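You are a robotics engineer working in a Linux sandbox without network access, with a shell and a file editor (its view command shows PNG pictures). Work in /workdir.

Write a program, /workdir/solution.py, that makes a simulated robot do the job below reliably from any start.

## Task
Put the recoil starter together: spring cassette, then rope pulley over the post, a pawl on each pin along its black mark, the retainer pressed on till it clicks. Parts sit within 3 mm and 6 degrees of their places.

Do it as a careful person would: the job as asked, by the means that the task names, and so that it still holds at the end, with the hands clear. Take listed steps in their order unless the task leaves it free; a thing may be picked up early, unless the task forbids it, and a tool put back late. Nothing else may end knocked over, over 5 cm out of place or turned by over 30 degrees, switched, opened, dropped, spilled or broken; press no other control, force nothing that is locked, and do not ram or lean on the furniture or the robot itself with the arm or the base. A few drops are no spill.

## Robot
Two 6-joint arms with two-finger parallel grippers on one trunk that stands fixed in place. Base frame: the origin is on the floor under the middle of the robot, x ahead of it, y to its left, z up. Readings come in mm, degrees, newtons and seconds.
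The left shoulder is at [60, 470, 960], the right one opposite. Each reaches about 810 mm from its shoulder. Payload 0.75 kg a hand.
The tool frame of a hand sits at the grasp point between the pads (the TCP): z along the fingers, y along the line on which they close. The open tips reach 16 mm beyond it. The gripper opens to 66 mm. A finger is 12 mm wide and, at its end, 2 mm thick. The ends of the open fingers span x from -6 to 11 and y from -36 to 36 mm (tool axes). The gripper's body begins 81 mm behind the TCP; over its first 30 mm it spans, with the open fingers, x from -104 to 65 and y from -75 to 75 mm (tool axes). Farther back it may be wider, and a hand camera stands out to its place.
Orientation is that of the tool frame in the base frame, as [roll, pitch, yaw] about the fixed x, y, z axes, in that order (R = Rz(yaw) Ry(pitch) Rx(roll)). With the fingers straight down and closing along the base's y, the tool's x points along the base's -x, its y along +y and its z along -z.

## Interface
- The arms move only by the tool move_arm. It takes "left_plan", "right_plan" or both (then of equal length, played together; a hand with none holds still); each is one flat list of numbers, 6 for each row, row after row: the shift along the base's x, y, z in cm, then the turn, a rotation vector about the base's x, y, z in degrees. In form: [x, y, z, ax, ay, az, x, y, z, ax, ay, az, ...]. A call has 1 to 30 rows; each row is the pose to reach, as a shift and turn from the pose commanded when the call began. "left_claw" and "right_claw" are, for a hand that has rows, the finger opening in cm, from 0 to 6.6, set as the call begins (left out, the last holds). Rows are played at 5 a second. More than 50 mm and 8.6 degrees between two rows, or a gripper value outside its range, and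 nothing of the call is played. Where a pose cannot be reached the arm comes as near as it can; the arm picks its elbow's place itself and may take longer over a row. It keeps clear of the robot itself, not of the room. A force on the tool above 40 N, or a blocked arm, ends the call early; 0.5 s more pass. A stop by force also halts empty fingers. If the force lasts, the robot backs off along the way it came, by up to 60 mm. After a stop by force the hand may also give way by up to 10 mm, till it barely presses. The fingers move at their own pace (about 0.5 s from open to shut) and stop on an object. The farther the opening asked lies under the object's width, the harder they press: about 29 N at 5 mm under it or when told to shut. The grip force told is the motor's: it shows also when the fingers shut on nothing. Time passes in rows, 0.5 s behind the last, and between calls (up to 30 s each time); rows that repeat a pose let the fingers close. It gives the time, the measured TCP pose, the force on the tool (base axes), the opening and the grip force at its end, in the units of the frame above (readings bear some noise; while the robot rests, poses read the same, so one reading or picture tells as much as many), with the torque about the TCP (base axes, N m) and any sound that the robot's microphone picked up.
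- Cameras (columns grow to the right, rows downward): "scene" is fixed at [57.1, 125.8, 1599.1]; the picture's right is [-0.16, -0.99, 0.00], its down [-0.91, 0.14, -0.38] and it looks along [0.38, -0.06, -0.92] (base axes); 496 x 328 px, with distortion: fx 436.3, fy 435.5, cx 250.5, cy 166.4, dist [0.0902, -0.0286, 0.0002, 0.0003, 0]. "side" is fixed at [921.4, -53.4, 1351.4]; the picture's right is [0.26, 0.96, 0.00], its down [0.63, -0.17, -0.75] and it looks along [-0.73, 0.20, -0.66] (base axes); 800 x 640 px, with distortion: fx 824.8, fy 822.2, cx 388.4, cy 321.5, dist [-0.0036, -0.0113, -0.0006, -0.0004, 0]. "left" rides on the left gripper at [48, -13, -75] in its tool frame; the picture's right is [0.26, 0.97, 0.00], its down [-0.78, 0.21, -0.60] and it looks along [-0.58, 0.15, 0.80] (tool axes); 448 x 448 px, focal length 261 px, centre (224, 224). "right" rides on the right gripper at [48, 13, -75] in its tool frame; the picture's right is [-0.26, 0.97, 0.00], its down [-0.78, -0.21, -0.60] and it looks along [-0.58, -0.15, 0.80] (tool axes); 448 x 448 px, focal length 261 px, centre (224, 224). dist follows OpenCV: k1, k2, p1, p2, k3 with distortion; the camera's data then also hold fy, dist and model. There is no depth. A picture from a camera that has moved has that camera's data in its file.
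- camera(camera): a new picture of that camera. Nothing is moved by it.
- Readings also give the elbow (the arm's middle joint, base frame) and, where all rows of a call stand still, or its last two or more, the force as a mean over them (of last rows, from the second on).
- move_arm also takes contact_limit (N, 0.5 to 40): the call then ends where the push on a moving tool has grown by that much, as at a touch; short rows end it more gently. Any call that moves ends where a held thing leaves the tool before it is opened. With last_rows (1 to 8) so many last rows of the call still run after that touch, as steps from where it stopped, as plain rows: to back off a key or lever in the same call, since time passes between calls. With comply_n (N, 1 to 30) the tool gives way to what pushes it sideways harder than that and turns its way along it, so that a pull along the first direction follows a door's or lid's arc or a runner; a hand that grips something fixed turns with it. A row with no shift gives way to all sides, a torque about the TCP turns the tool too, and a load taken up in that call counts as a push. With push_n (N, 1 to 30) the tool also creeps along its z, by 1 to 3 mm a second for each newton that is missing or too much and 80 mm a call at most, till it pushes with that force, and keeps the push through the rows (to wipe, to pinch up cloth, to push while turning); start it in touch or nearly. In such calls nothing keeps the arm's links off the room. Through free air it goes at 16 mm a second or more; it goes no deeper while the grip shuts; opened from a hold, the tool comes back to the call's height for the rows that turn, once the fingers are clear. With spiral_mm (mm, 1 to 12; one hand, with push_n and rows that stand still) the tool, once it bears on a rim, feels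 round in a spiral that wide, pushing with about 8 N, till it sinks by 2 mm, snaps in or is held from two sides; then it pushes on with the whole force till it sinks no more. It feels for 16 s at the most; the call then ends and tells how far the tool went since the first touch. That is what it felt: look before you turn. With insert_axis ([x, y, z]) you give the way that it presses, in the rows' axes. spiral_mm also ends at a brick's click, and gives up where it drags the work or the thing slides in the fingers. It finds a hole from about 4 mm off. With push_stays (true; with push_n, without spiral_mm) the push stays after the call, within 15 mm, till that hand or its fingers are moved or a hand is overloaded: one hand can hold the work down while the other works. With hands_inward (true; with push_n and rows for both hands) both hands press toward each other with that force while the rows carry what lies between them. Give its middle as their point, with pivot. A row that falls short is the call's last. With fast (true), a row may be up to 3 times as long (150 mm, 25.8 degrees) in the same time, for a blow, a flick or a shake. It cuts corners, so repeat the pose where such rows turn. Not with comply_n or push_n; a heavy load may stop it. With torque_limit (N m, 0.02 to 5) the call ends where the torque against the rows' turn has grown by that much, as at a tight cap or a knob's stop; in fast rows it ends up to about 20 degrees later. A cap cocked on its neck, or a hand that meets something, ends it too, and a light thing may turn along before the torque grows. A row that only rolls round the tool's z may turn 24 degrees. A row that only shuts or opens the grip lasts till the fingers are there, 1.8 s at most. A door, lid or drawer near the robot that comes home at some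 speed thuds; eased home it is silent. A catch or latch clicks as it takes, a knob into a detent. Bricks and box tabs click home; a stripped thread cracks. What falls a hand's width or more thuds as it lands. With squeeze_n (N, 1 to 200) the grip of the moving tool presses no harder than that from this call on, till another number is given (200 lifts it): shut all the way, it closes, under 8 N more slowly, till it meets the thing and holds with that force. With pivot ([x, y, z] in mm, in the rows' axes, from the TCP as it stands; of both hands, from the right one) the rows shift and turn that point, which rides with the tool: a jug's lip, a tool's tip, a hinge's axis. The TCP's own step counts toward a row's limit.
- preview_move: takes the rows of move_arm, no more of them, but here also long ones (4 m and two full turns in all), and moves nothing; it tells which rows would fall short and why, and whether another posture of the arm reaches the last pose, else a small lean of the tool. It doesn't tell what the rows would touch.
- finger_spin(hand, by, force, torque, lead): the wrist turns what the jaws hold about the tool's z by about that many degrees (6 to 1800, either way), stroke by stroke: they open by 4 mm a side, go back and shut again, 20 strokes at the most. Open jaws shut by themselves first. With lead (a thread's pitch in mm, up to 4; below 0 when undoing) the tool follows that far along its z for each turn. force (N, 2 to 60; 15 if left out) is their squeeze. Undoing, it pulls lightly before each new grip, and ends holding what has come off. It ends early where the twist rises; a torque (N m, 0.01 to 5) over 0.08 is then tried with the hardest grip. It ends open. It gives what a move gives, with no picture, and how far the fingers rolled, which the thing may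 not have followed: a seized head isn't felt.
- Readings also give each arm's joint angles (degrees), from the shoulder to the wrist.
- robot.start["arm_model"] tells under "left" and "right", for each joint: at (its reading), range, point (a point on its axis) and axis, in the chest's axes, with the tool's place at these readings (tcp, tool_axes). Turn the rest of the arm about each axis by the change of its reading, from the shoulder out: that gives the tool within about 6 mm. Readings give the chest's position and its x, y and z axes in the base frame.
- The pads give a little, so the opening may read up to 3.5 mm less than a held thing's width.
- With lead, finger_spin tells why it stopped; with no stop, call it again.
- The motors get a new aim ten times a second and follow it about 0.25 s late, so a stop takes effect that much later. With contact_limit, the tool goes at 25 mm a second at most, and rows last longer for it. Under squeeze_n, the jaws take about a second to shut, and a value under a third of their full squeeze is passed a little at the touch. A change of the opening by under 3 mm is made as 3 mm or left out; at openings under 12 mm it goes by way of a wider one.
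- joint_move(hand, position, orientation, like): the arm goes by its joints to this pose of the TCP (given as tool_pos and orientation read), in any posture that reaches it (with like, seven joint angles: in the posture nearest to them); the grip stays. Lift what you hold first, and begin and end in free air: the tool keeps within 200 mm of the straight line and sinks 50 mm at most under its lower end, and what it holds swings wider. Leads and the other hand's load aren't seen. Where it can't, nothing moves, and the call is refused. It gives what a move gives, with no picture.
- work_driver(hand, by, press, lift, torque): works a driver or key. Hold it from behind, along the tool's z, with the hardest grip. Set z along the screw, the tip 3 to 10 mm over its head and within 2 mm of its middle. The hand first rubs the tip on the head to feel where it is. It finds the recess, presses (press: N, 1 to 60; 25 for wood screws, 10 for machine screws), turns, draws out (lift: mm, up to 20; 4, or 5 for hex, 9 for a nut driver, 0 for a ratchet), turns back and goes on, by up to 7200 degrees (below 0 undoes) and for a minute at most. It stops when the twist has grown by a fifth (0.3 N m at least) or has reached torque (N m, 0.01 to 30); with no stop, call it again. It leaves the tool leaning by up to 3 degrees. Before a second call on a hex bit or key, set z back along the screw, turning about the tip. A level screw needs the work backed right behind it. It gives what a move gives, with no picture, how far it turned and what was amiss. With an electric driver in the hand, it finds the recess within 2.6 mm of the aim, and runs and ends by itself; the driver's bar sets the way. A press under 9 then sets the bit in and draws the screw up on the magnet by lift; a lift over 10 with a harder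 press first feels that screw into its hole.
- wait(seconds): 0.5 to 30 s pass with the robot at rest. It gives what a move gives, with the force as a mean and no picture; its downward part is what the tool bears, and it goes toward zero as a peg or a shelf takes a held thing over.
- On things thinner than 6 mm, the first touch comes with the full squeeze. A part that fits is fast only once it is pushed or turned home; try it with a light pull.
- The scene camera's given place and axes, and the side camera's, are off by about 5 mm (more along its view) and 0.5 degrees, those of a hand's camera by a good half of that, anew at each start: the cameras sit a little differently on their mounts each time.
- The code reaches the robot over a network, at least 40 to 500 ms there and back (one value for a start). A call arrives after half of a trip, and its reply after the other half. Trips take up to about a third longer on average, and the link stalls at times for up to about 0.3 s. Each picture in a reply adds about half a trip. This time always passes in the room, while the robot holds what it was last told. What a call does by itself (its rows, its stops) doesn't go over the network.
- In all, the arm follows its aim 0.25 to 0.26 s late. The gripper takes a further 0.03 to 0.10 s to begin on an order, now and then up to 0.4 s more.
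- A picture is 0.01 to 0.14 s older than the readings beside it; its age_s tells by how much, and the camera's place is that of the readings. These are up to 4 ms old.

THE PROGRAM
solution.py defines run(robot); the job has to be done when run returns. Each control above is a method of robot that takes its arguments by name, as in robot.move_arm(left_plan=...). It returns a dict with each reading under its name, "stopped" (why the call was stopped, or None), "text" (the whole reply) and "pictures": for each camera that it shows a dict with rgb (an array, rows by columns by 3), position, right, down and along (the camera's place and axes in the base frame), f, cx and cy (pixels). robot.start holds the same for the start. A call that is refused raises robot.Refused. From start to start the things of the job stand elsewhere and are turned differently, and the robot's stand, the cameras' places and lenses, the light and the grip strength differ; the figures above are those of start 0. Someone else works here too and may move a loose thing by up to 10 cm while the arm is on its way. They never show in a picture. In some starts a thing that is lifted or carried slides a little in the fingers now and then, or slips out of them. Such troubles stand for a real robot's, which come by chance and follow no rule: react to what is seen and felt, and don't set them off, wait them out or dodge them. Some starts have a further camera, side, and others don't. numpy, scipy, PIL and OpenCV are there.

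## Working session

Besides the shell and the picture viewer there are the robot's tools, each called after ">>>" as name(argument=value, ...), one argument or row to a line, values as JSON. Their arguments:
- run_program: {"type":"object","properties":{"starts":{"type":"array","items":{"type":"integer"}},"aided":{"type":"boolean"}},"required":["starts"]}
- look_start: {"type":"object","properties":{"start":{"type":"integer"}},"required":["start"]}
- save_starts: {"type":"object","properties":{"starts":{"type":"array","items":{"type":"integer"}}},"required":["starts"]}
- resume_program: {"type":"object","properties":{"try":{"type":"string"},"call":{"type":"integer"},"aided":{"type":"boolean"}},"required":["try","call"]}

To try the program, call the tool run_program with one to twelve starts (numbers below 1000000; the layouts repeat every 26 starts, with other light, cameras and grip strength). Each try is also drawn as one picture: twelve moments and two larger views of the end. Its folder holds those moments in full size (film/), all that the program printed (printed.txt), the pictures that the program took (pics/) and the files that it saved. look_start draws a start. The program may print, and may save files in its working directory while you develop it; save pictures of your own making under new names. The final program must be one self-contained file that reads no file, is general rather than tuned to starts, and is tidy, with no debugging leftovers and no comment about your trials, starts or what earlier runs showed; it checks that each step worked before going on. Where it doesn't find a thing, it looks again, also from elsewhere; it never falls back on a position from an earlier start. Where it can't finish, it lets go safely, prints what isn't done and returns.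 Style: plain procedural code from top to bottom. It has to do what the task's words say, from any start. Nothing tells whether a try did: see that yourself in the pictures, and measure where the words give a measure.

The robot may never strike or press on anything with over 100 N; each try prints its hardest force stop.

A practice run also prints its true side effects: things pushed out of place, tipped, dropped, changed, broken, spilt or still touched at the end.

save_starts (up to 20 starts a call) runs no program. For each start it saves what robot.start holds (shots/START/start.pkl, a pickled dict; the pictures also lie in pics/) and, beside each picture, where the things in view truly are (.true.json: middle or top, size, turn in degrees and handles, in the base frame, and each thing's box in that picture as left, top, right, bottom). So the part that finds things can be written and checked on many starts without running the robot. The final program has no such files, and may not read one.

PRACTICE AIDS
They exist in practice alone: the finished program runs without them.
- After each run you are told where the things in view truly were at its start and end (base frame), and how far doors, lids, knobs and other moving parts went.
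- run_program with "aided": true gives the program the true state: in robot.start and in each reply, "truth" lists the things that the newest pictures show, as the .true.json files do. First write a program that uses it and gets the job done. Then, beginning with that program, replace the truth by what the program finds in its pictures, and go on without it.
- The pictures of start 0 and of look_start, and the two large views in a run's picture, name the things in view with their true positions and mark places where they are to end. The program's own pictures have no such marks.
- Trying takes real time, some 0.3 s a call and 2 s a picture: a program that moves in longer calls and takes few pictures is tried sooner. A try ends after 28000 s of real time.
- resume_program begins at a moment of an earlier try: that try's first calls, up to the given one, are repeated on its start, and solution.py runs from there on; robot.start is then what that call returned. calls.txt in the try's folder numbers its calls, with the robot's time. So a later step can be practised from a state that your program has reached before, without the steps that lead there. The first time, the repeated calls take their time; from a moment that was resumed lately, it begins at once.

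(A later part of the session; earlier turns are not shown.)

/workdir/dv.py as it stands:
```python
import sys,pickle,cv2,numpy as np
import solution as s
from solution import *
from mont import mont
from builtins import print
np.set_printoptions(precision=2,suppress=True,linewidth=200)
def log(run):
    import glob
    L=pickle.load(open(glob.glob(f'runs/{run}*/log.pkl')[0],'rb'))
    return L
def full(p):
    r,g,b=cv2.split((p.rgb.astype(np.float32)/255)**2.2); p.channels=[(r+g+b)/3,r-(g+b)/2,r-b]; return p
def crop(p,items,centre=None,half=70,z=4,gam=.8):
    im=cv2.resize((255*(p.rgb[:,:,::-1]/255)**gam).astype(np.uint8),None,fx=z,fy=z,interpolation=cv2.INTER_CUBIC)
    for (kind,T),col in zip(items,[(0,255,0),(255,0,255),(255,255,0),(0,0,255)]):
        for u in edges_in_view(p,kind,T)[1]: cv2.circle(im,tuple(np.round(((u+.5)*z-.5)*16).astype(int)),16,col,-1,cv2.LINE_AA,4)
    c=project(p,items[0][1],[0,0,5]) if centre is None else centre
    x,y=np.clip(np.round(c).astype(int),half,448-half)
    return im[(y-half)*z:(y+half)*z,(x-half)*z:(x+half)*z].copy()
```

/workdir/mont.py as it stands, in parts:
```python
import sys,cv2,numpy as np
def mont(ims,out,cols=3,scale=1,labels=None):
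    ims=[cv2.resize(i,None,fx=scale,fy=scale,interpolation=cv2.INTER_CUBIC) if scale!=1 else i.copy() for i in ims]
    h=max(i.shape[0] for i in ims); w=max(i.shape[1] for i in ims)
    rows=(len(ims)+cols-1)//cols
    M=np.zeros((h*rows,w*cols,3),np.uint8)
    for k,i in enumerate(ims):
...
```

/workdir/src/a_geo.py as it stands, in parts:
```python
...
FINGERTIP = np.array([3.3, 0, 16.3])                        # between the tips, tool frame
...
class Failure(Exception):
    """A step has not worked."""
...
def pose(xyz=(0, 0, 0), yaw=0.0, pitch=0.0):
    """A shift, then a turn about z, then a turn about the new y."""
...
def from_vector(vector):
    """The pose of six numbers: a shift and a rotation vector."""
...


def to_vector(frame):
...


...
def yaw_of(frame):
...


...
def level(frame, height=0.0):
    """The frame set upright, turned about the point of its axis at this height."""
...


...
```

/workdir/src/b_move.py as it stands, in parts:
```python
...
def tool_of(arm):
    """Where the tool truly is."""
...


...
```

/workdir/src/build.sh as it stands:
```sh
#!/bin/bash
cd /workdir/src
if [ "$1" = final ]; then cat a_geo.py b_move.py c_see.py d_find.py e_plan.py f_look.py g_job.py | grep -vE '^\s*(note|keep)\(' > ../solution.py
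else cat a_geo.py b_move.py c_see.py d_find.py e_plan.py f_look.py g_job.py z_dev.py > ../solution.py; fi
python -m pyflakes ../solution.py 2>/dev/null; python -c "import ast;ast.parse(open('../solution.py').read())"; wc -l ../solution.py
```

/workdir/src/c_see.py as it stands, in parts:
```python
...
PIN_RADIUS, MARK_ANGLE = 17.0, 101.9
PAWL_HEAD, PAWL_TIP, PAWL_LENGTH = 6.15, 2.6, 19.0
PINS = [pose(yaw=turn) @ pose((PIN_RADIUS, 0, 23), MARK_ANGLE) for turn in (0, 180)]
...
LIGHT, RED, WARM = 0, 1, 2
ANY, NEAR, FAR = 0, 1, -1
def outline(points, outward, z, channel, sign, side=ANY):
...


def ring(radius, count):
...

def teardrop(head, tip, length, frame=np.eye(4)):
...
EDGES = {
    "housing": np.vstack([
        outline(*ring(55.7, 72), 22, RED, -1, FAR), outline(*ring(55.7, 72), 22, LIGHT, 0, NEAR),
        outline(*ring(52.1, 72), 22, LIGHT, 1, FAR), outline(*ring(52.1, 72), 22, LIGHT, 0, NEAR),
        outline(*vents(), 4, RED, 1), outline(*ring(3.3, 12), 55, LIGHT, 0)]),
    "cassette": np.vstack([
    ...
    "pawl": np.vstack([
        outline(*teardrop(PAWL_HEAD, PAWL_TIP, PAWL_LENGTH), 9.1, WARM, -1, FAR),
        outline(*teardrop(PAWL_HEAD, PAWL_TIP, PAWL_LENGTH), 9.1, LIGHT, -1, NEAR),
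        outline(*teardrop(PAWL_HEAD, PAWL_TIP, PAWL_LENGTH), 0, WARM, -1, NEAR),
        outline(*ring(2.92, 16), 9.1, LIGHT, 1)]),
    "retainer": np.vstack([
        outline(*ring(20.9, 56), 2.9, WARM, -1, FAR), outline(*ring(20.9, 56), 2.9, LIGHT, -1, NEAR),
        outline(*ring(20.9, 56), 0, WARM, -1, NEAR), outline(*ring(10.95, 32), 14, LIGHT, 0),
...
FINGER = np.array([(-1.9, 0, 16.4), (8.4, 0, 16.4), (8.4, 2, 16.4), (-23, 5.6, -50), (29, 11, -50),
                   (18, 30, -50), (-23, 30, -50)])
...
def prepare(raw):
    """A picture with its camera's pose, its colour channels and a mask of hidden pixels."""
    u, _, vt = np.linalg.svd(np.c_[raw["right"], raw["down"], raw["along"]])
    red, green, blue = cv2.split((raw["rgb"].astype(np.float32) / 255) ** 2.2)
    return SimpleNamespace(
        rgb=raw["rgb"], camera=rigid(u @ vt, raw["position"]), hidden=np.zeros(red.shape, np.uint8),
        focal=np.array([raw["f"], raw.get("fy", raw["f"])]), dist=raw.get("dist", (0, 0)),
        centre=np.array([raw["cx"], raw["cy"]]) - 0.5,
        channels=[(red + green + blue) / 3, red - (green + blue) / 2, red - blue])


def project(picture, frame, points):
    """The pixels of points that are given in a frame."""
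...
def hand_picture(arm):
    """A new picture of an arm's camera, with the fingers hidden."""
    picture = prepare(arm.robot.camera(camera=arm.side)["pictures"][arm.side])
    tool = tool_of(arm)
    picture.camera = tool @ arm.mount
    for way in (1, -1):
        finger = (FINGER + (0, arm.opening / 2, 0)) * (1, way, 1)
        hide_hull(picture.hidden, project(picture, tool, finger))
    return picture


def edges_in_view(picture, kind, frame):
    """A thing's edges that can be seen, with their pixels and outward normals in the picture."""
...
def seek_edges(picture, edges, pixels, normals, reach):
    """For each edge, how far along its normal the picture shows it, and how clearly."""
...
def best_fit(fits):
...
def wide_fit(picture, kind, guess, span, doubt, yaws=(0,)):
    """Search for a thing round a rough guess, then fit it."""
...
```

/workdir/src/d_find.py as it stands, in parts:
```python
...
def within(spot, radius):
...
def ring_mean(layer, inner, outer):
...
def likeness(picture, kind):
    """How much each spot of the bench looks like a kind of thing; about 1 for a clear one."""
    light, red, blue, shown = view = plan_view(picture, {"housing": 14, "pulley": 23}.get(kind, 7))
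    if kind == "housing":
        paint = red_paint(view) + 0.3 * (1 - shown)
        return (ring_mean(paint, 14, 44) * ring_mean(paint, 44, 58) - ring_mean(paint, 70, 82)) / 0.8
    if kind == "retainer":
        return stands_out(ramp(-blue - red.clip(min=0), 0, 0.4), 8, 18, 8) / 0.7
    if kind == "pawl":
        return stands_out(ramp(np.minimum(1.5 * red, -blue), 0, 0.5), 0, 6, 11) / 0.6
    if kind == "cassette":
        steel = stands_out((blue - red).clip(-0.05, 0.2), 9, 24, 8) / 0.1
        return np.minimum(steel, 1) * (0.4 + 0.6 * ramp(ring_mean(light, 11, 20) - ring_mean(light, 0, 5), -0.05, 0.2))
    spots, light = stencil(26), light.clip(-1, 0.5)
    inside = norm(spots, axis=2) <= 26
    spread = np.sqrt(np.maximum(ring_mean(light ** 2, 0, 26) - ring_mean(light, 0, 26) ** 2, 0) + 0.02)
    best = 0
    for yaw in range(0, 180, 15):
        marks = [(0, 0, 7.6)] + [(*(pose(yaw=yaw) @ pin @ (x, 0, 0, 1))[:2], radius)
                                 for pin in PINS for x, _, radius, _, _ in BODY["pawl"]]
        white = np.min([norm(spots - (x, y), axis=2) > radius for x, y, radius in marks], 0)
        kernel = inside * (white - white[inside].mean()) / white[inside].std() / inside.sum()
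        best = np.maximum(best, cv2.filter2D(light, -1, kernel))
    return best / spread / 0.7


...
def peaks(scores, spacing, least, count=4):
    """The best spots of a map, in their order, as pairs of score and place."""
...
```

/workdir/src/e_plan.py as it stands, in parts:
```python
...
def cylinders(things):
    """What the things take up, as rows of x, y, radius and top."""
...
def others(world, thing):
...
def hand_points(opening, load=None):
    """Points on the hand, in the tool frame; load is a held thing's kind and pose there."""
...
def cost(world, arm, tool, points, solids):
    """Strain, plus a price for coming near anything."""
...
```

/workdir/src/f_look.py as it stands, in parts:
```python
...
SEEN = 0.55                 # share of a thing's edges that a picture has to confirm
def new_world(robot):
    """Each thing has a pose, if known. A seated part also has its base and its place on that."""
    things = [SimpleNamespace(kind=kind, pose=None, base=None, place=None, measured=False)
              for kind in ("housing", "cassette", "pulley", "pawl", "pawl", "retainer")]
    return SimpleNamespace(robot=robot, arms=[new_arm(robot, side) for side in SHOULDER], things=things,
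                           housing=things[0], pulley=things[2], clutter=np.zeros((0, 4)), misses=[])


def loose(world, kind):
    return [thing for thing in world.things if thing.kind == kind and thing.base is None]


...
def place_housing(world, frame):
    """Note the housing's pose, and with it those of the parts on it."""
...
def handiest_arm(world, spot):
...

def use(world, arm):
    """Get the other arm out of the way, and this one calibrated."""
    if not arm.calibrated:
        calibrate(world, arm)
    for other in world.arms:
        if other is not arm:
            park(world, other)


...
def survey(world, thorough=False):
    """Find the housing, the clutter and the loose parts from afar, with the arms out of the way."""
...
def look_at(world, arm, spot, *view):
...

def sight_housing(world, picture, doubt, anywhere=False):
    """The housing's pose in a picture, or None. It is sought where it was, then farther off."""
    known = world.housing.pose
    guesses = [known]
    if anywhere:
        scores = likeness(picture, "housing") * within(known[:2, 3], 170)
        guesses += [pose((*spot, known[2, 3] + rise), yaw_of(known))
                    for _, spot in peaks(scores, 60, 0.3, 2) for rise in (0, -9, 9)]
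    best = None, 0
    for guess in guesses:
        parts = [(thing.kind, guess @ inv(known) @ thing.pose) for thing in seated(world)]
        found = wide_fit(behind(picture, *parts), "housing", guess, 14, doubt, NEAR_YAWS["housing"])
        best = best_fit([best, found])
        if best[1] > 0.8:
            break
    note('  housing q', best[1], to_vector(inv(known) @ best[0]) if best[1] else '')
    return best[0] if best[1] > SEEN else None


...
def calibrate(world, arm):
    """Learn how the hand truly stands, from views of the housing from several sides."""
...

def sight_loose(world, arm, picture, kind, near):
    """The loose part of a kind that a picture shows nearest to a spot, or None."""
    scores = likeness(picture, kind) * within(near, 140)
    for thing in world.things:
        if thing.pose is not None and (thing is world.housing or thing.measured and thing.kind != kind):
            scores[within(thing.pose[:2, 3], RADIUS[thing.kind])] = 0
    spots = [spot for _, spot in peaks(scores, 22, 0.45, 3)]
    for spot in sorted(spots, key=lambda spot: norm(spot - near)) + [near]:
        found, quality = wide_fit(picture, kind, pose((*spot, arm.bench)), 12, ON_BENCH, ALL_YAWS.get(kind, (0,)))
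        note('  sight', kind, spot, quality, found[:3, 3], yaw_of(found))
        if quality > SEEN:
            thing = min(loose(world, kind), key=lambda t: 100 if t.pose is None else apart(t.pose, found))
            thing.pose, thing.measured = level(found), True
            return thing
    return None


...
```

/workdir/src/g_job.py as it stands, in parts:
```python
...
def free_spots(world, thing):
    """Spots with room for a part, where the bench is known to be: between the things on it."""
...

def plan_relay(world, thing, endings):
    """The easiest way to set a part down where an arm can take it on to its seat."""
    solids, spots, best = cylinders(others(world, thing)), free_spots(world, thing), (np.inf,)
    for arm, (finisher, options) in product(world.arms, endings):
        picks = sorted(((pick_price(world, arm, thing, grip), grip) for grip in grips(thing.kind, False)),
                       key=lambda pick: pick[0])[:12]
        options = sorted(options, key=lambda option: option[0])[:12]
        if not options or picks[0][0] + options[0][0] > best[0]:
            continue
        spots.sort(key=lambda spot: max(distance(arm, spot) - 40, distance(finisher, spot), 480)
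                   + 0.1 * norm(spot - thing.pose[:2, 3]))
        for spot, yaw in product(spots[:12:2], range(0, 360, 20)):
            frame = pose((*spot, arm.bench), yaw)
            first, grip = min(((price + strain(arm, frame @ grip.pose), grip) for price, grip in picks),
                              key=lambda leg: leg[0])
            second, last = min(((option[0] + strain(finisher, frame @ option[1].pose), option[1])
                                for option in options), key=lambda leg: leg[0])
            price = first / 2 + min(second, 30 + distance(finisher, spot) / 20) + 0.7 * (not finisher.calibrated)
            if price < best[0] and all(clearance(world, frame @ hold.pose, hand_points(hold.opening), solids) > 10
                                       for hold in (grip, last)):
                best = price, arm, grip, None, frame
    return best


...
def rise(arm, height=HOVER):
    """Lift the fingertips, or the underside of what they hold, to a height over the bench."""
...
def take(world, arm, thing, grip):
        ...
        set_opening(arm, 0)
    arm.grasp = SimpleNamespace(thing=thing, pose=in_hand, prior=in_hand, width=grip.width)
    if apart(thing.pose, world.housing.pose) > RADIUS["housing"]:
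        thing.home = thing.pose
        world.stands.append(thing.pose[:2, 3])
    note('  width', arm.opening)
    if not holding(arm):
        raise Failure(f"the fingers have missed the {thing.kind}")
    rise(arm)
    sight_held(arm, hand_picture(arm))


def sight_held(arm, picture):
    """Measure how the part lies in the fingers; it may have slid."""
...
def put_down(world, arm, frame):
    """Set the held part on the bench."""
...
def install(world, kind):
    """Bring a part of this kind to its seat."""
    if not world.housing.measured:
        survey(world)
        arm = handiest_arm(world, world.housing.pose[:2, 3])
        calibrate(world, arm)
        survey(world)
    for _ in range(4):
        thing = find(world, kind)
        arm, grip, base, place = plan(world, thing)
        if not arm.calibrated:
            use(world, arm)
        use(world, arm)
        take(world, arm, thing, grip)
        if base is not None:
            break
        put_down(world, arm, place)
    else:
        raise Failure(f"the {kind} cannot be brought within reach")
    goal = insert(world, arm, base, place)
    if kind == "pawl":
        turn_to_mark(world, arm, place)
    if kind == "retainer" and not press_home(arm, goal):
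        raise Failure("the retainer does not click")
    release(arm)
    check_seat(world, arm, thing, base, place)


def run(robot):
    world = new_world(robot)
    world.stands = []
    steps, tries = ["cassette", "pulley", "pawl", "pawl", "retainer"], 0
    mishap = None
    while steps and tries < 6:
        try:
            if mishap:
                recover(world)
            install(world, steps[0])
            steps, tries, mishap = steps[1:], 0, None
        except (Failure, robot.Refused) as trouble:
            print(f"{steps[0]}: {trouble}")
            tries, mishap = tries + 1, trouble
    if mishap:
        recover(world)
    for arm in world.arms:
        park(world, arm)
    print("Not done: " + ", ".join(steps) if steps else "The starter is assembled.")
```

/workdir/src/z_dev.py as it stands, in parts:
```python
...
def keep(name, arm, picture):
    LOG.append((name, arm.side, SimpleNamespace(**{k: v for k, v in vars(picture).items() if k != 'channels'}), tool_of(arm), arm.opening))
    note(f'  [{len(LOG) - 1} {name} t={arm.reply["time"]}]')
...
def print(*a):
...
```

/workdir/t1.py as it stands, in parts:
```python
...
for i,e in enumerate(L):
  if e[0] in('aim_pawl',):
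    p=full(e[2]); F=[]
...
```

View /workdir/pics/m.png

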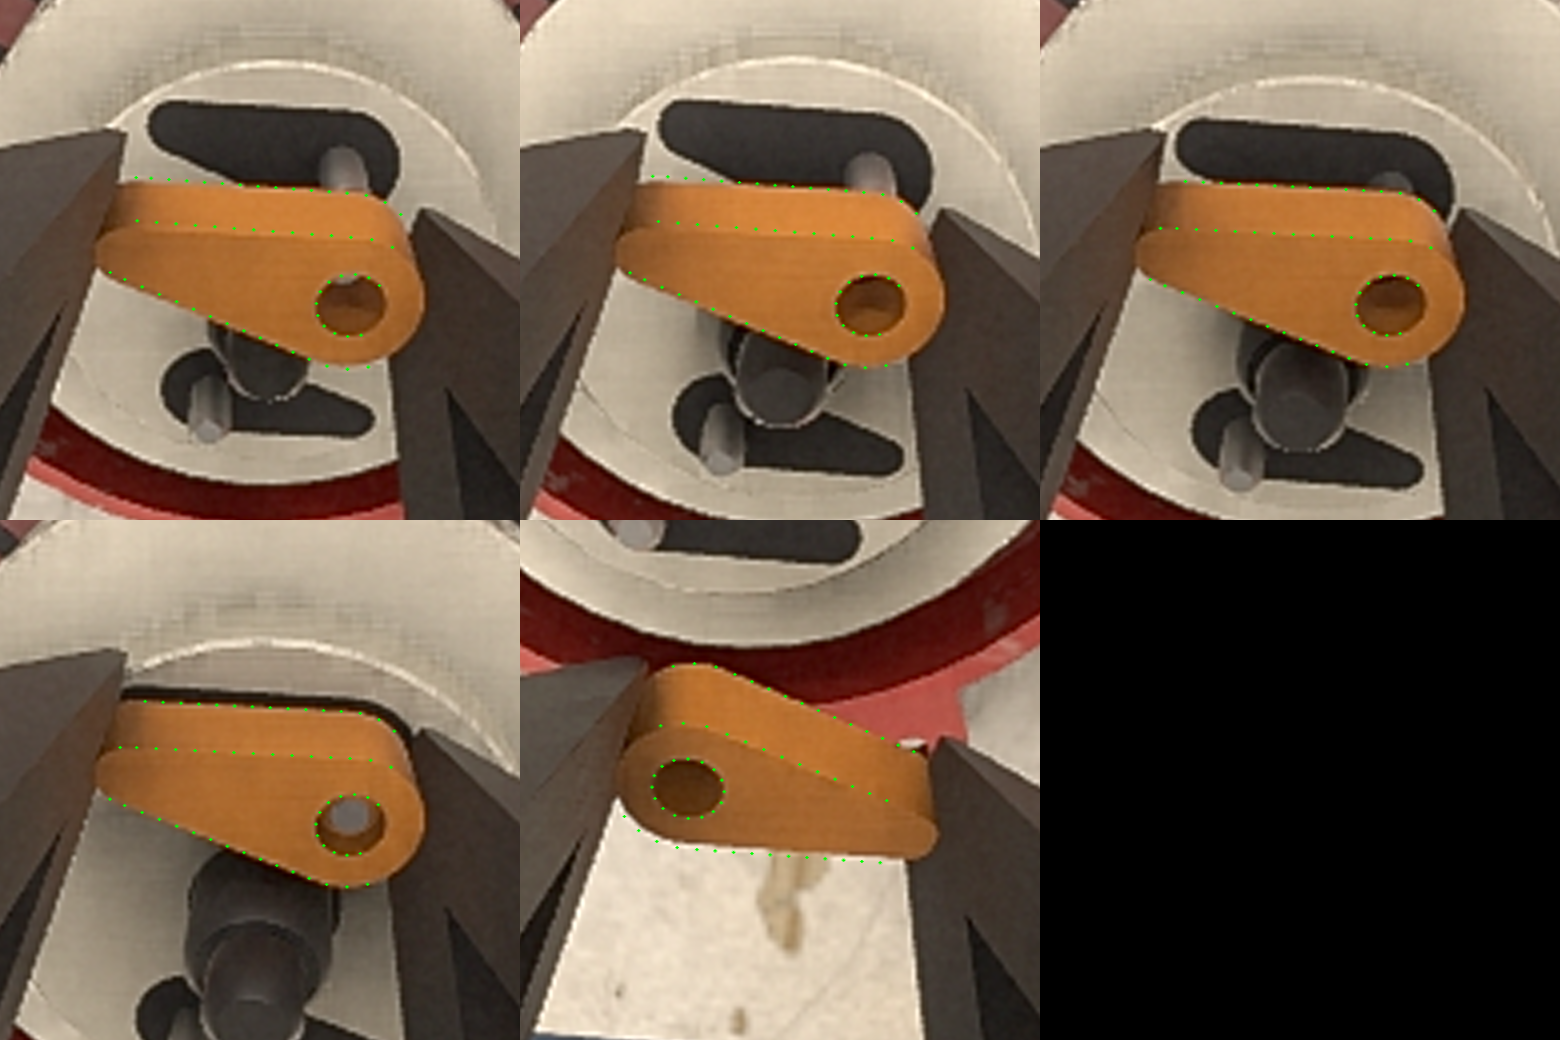

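```bash
cd /workdir && cat > t2.py <<'EOF'
from dv import *
from scipy.optimize import least_squares
L=log('014'); obs=[]
near={21:(366.8,96.2,-80),22:(366.8,96.2,-80),33:(563,-20.7,-22),34:(563,-20.7,-22),36:(364.2,129.1,-47),37:(364.2,129.1,-47)}
for i,e in enumerate(L):
    p=e[2]
    if i in near:
        full(p); x,y,a=near[i]; T,q=wide_fit(p,'pawl',pose((x,y,700.5),a),10,(10,10,1,.1,.1,10),range(-6,7,3)); obs.append((p,T,True)); print(i,q,T[:3,3])
    elif e[0]=='aim_pawl' and i in(23,25,26,38):
        full(p); p.hidden=p.hidden*0; F=[]
        for spin in (90,-90):
            g=level(e[3]@inv(pose((7.7,0,1.5),spin,180)@pose(-FINGERTIP)),1.5); F.append(wide_fit(p,'pawl',g,3,(5,5,2,.3,.3,12),range(-6,7,3)))
        T,q=best_fit(F); obs.append((p,T,False)); print(i,q,T[:3,3])
def model(x):
    h,t,l,top,hole,h2,t2,h3,t3=x
    return np.vstack([outline(*teardrop(h,t,l),top,WARM,-1,FAR),outline(*teardrop(h2,t2,l),top,LIGHT,0,NEAR),outline(*teardrop(h3,t3,l),0,WARM,-1,NEAR),outline(*ring(hole,16),top,LIGHT,1)])
x=np.array([6.1,2.3,19,9.0,2.9,6,2.2,6.1,2.3]); n=len(x); P=[o[1] for o in obs]
for it in range(6):
    E=model(x); s.EDGES['pawl']=np.c_[E,np.arange(len(E))]; D=[]
    for (p,_,tab),T in zip(obs,P):
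        e,u,nn=edges_in_view(p,'pawl',T); o,st=seek_edges(p,e,u,nn,2.5 if it<2 else 1.5); k=st>.05
        D.append((p,e[k,12].astype(int),u[k]+nn[k]*o[k,None],nn[k]))
    def res(z):
        E=model(z[:n]); R=[]
        for j,((p,idx,u,nn),T) in enumerate(zip(D,P)):
            F=T@from_vector(z[n+6*j:n+6*j+6]); R+=[((project(p,F,E[idx,:3])-u)*nn).sum(1)/.3, F[2,:2]*57/(.3 if obs[j][2] else .7),[(F[2,3]-700.6)/.5] if obs[j][2] else []]
        return np.concatenate(R+[[(z[3]-9)/.05]])
    r=least_squares(res,np.r_[x,np.zeros(6*len(P))],loss='cauchy'); x=r.x[:n]; P=[T@from_vector(r.x[n+6*j:n+6*j+6]) for j,T in enumerate(P)]
    print(x,np.median(abs(r.fun))*.3)
s.EDGES['pawl']=model(x)
mont([crop(p,[('pawl',T)],project(p,T,[7.7,0,5]),half=55,z=4) for (p,_,_),T in list(zip(obs,P))[1::2][:3]+[list(zip(obs,P))[k] for k in (2,4,8)]],'pics/m.png',3)
for T in P: print(to_vector(inv(level(T))@T)[3:5],T[2,3])
EOF
python t2.py
```

```text
21 0.8591549295774648 [366.93  96.6  700.22]
22 0.8082191780821918 [366.49  96.3  700.68]
23 0.7333333333333333 [463.91  64.86 762.9 ]
25 0.6986301369863014 [466.58  64.14 751.1 ]
26 0.821917808219178 [466.45  64.37 738.16]
33 0.7142857142857143 [563.41 -20.24 701.25]
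34 0.75 [563.58 -19.69 701.32]
36 0.7916666666666666 [363.95 128.92 700.04]
37 0.7532467532467533 [364.28 129.22 700.54]
38 0.6052631578947368 [493.48  34.8  764.3 ]
[ 6.18  2.78 18.93  8.34  2.95  6.09  2.39  6.4   2.62] 0.14060543763512912
[ 6.12  2.64 18.95  7.92  2.92  6.04  2.38  6.48  2.88] 0.12574032879390176
[ 6.11  2.66 18.99  7.91  2.92  6.03  2.33  6.47  2.85] 0.12228621485317095
[ 6.11  2.64 18.99  7.87  2.92  6.03  2.36  6.48  2.89] 0.11577203106032273
[ 6.11  2.72 19.01  7.9   2.92  6.03  2.32  6.45  2.82] 0.1214462866184797
[ 6.09  2.67 18.94  7.97  2.92  6.02  2.37  6.4   2.81] 0.1205786480200537
[-3.02  0.01] 702.6125871561028
[-2.72  0.01] 702.897713771832
[-0.32 -0.58] 765.2878725243662
[-0.54 -4.68] 753.0936912981302
[-0.7  -3.99] 739.8403402890203
[ 4.51 -2.01] 700.3962017165326
[ 2.62 -0.08] 702.3113592255485
[-5.28 -0.05] 700.0260411034271
[-4.01 -0.12] 700.7736785249377
[-2.17  0.07] 768.1886009271665
```

View /workdir/pics/m.png

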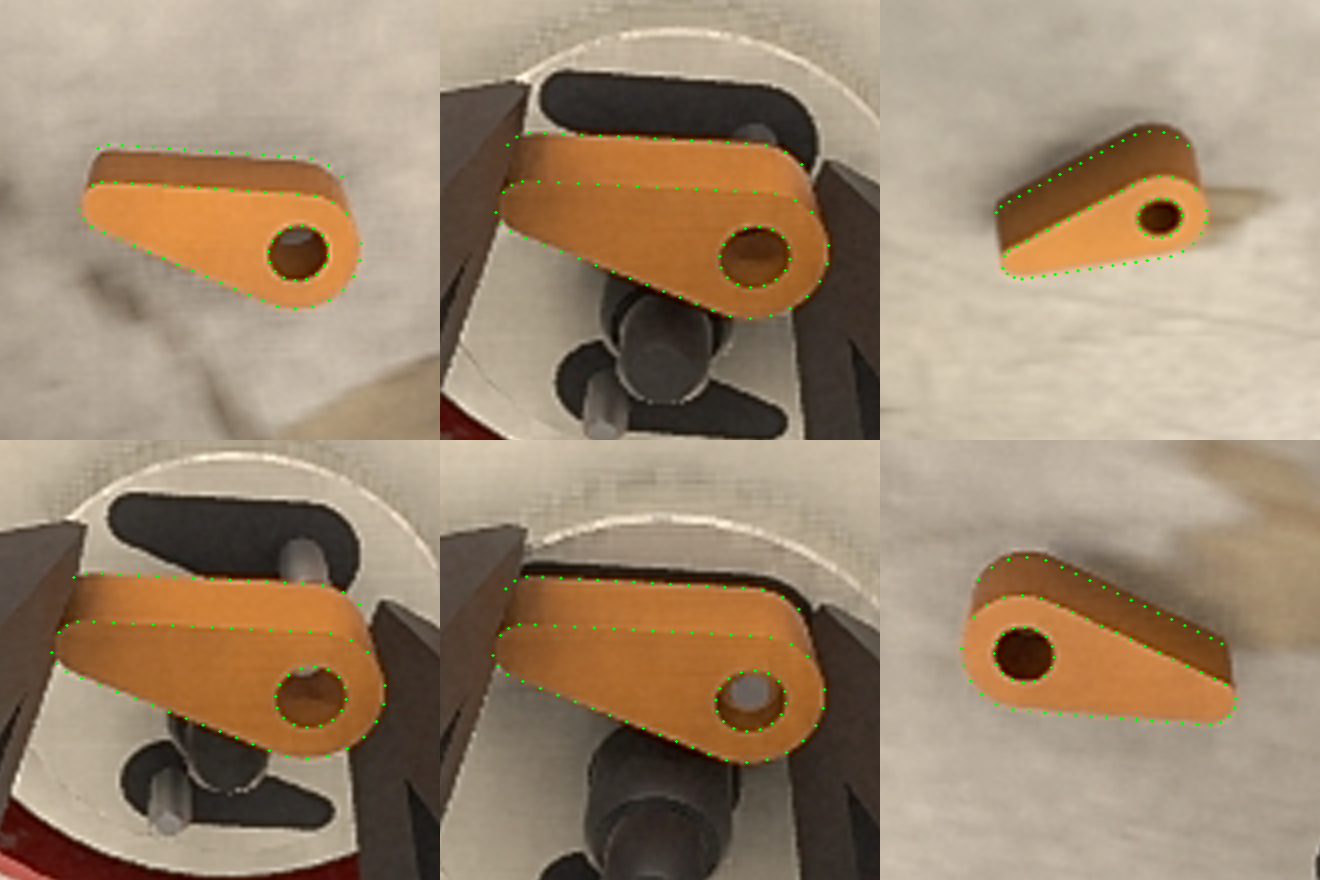

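```bash
cd /workdir && sed -i 's/red - (green + blue) \/ 2, red - blue\]/red - (green + blue) \/ 2, red - 2 * blue]/' src/c_see.py && src/build.sh && sed -i 's/r-(g+b)\/2,r-b\]/r-(g+b)\/2,r-2*b]/' dv.py && python - <<'EOF'
s=open('/workdir/t2.py').read()
s=s.replace("R+=[((project(p,F,E[idx,:3])-u)*nn).sum(1)/.3,","R+=[np.arcsinh(((project(p,F,E[idx,:3])-u)*nn).sum(1)/.3),").replace(",loss='cauchy'","")
s=s.replace("(.3 if obs[j][2] else .7)","(.2 if obs[j][2] else .4)").replace("(z[3]-9)/.05","(z[3]-9)/.02")
open('/workdir/t2.py','w').write(s)
EOF
python t2.py | tail -14
```

```text
1397 ../solution.py
[ 6.08  2.53 18.96  9.01  2.93  6.1   2.57  6.17  2.8 ] 0.09266994070134386
[ 6.08  2.53 18.96  9.01  2.93  6.1   2.58  6.17  2.8 ] 0.09305138736360641
[ 6.08  2.53 18.96  9.01  2.93  6.1   2.57  6.17  2.8 ] 0.09231655197995484
[ 6.08  2.53 18.96  9.01  2.93  6.1   2.58  6.17  2.8 ] 0.09409379313908116
[0.01 0.03] 700.1091820296413
[0.03 0.06] 700.3519363087357
[ 0.32 -0.05] 763.4178554966514
[-0.28 -0.62] 751.3088573502818
[-0.33 -0.59] 738.1845449021557
[-0.01 -0.03] 701.6318242468681
[-0.06  0.06] 701.7627707968663
[-0.01  0.  ] 700.3880857440699
[ 0.11 -0.01] 700.6011389146954
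[-1.86  0.69] 763.9323410240222
```

View /workdir/pics/m.png

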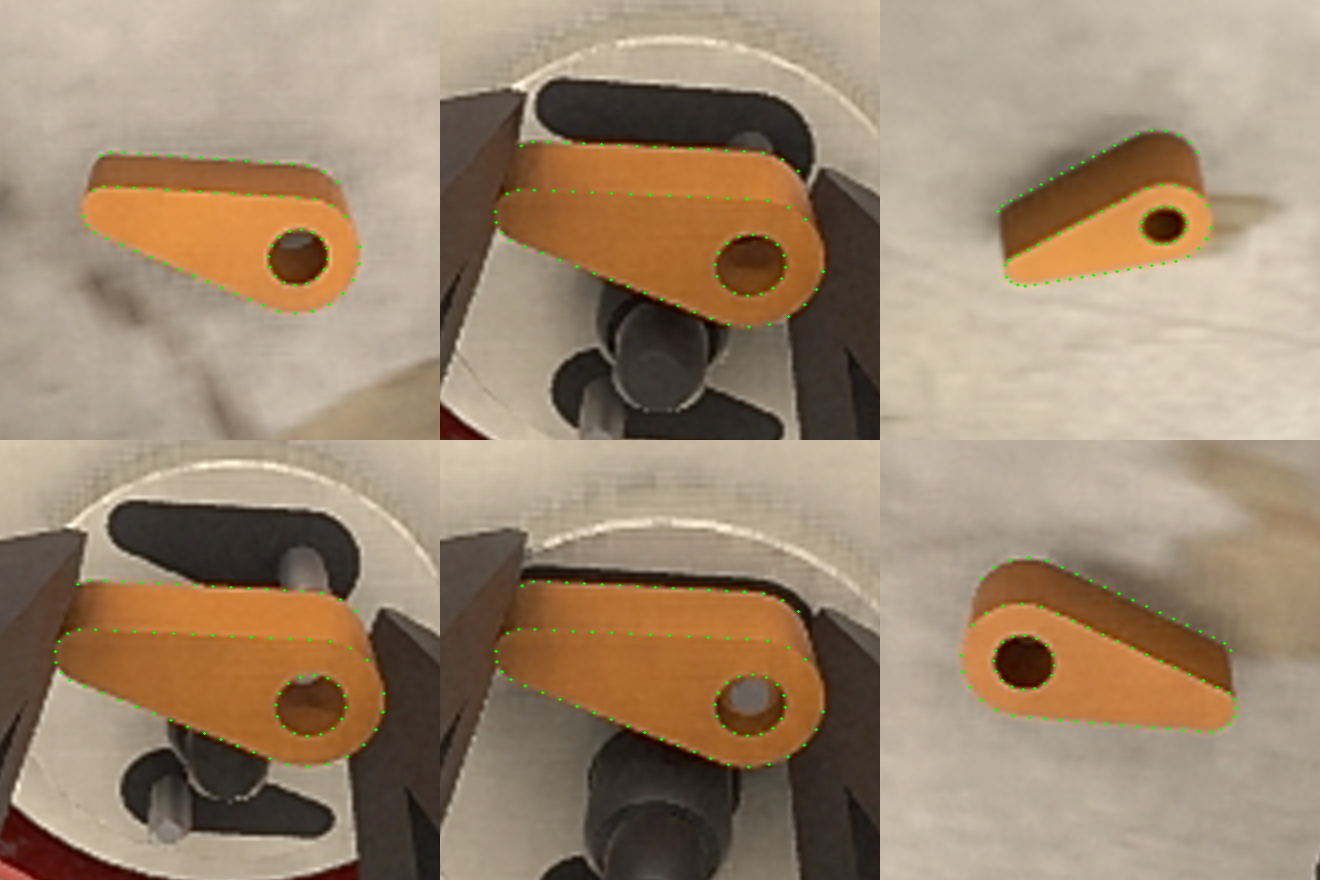

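```bash
cd /workdir/src && python - <<'EOF'
s=open('c_see.py').read()
s=s.replace("6.15, 2.6, 19.0","6.1, 2.55, 19.0")
s=s.replace("PAWL_LENGTH), 9.1, LIGHT, -1, NEAR)","PAWL_LENGTH), 9, LIGHT, 0, NEAR)").replace("9.1, WARM","9, WARM").replace("ring(2.92, 16), 9.1","ring(2.93, 16), 9")
s=s.replace("outline(*ring(20.9, 56), 2.9, LIGHT, -1, NEAR)","outline(*ring(20.9, 56), 2.9, LIGHT, 0, NEAR)")
s=s.replace("finger = (FINGER + (0, arm.opening / 2, 0)) * (1, way, 1)","finger = (FINGER + (0, arm.opening / 2 + (1.2 if arm.grasp else 0), 0)) * (1, way, 1)")
open('c_see.py','w').write(s)

s=open('d_find.py').read()
s=s.replace("return (ring_mean(paint, 14, 44) * ring_mean(paint, 44, 58) - ring_mean(paint, 70, 82)) / 0.8","return (ring_mean(paint, 47, 58) - ring_mean(paint, 70, 82)) / 0.75")
open('d_find.py','w').write(s)

s=open('f_look.py').read()
s=s.replace("place=None, measured=False)","place=None, measured=False, home=None)")
s=s.replace("clutter=np.zeros((0, 4)), misses=[])","clutter=np.zeros((0, 4)), misses=[], stands=[])")
s=s.replace('''    return [thing for thing in world.things if thing.kind == kind and thing.base is None]
''','''    held = [arm.grasp.thing for arm in world.arms if arm.grasp]
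    return [thing for thing in world.things
            if thing.kind == kind and thing.base is None and all(thing is not other for other in held)]
''')
s=s.replace('''def sight_housing(world, picture, doubt, anywhere=False):
    """The housing's pose in a picture, or None. It is sought where it was, then farther off."""
    known = world.housing.pose
    guesses = [known]
    if anywhere:
        scores = likeness(picture, "housing") * within(known[:2, 3], 170)
        guesses += [pose((*spot, known[2, 3] + rise), yaw_of(known))
                    for _, spot in peaks(scores, 60, 0.3, 2) for rise in (0, -9, 9)]
    best = None, 0
''','''def sight_housing(world, picture, doubt, anywhere=False):
    """The housing's pose in a picture, or None. It is sought where it was, then farther off."""
    known = world.housing.pose
    guesses, best = [known], (None, 0)
    if anywhere:
        scores = likeness(picture, "housing") * within(known[:2, 3], 170)
        guesses += [pose((*spot, known[2, 3] + rise), yaw_of(known))
                    for _, spot in peaks(scores, 60, 0.3, 2) for rise in (0, -9, 9)]
''')
s=s.replace("return best[0] if best[1] > SEEN else None","return best[0] if best[1] > SEEN + 0.08 else None")
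s=s.replace('''def sight_loose(''','''def find_housing(world):
    """Find the housing from afar, measure it from near by, and survey the bench from it."""
    survey(world)
    arm = handiest_arm(world, world.housing.pose[:2, 3])
    if arm.calibrated:
        picture = look_at(world, arm, world.housing.pose[:2, 3], 0, 85, 130)
        seen = sight_housing(world, picture, (20, 20, 2, 1, 1, 10), anywhere=True)
        if seen is None:
            raise Failure("the housing is not where it was")
        place_housing(world, level(seen))
    else:
        calibrate(world, arm)
    survey(world)


def sight_loose(''')
open('f_look.py','w').write(s)

s=open('g_job.py').read()
s=s.replace('''    if not world.housing.measured:
        survey(world)
        arm = handiest_arm(world, world.housing.pose[:2, 3])
        calibrate(world, arm)
        survey(world)
''','''    if not world.housing.measured:
        find_housing(world)
''')
s=s.replace('''        if not arm.calibrated:
            use(world, arm)
        use(world, arm)
''','''        use(world, arm)
''')
s=s.replace("    world.stands = []\n","")
s=s.replace('''            rise(arm)
            put_down(world, arm, arm.grasp.thing.home)
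''','''            rise(arm)
            if not world.housing.measured:
                survey(world)
            put_down(world, arm, resting_place(world, arm))
''')
s=s.replace('''def plan_relay(''','''def resting_place(world, arm):
    """Where an arm can put back what it holds: where that came from, or near there."""
    thing, grasp = arm.grasp.thing, arm.grasp
    points, solids = hand_points(grasp.width + 16, (thing.kind, grasp.pose)), cylinders(others(world, thing))
    home = thing.home[:2, 3]
    frames = [pose((*spot, arm.bench), yaw_of(thing.home) + turn)
              for spot in [home] + sorted(free_spots(world, thing), key=lambda spot: norm(spot - home))[:40]
              for turn in range(0, 360, 30)]
    return min(frames, key=lambda frame: cost(world, arm, frame @ inv(grasp.pose), points, solids)
               + norm(frame[:2, 3] - home) / 30)


def plan_relay(''')
s=s.replace('''    rise(arm)
    sight_held(arm, hand_picture(arm))
''','''    rise(arm)
    picture = hand_picture(arm)
    keep('held_' + thing.kind, arm, picture)
    sight_held(arm, picture)
''')
open('g_job.py','w').write(s)
s=open('z_dev.py').read()
s=s.replace("tool_of(arm), arm.opening))","tool_of(arm), arm.opening, arm.grasp and arm.grasp.prior))")
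open('z_dev.py','w').write(s)
EOF
./build.sh; cd ..; python t_find.py scene,side housing
```

```text
1423 ../solution.py
scene housing 23 true pct [1.22 1.25 1.28] err [ 6.5  13.44] false [0.55 0.62 0.74] t 0.09
side housing 23 true pct [1.22 1.25 1.3 ] err [ 5.23 15.9 ] false [0.61 0.69 0.82] t 0.09
```

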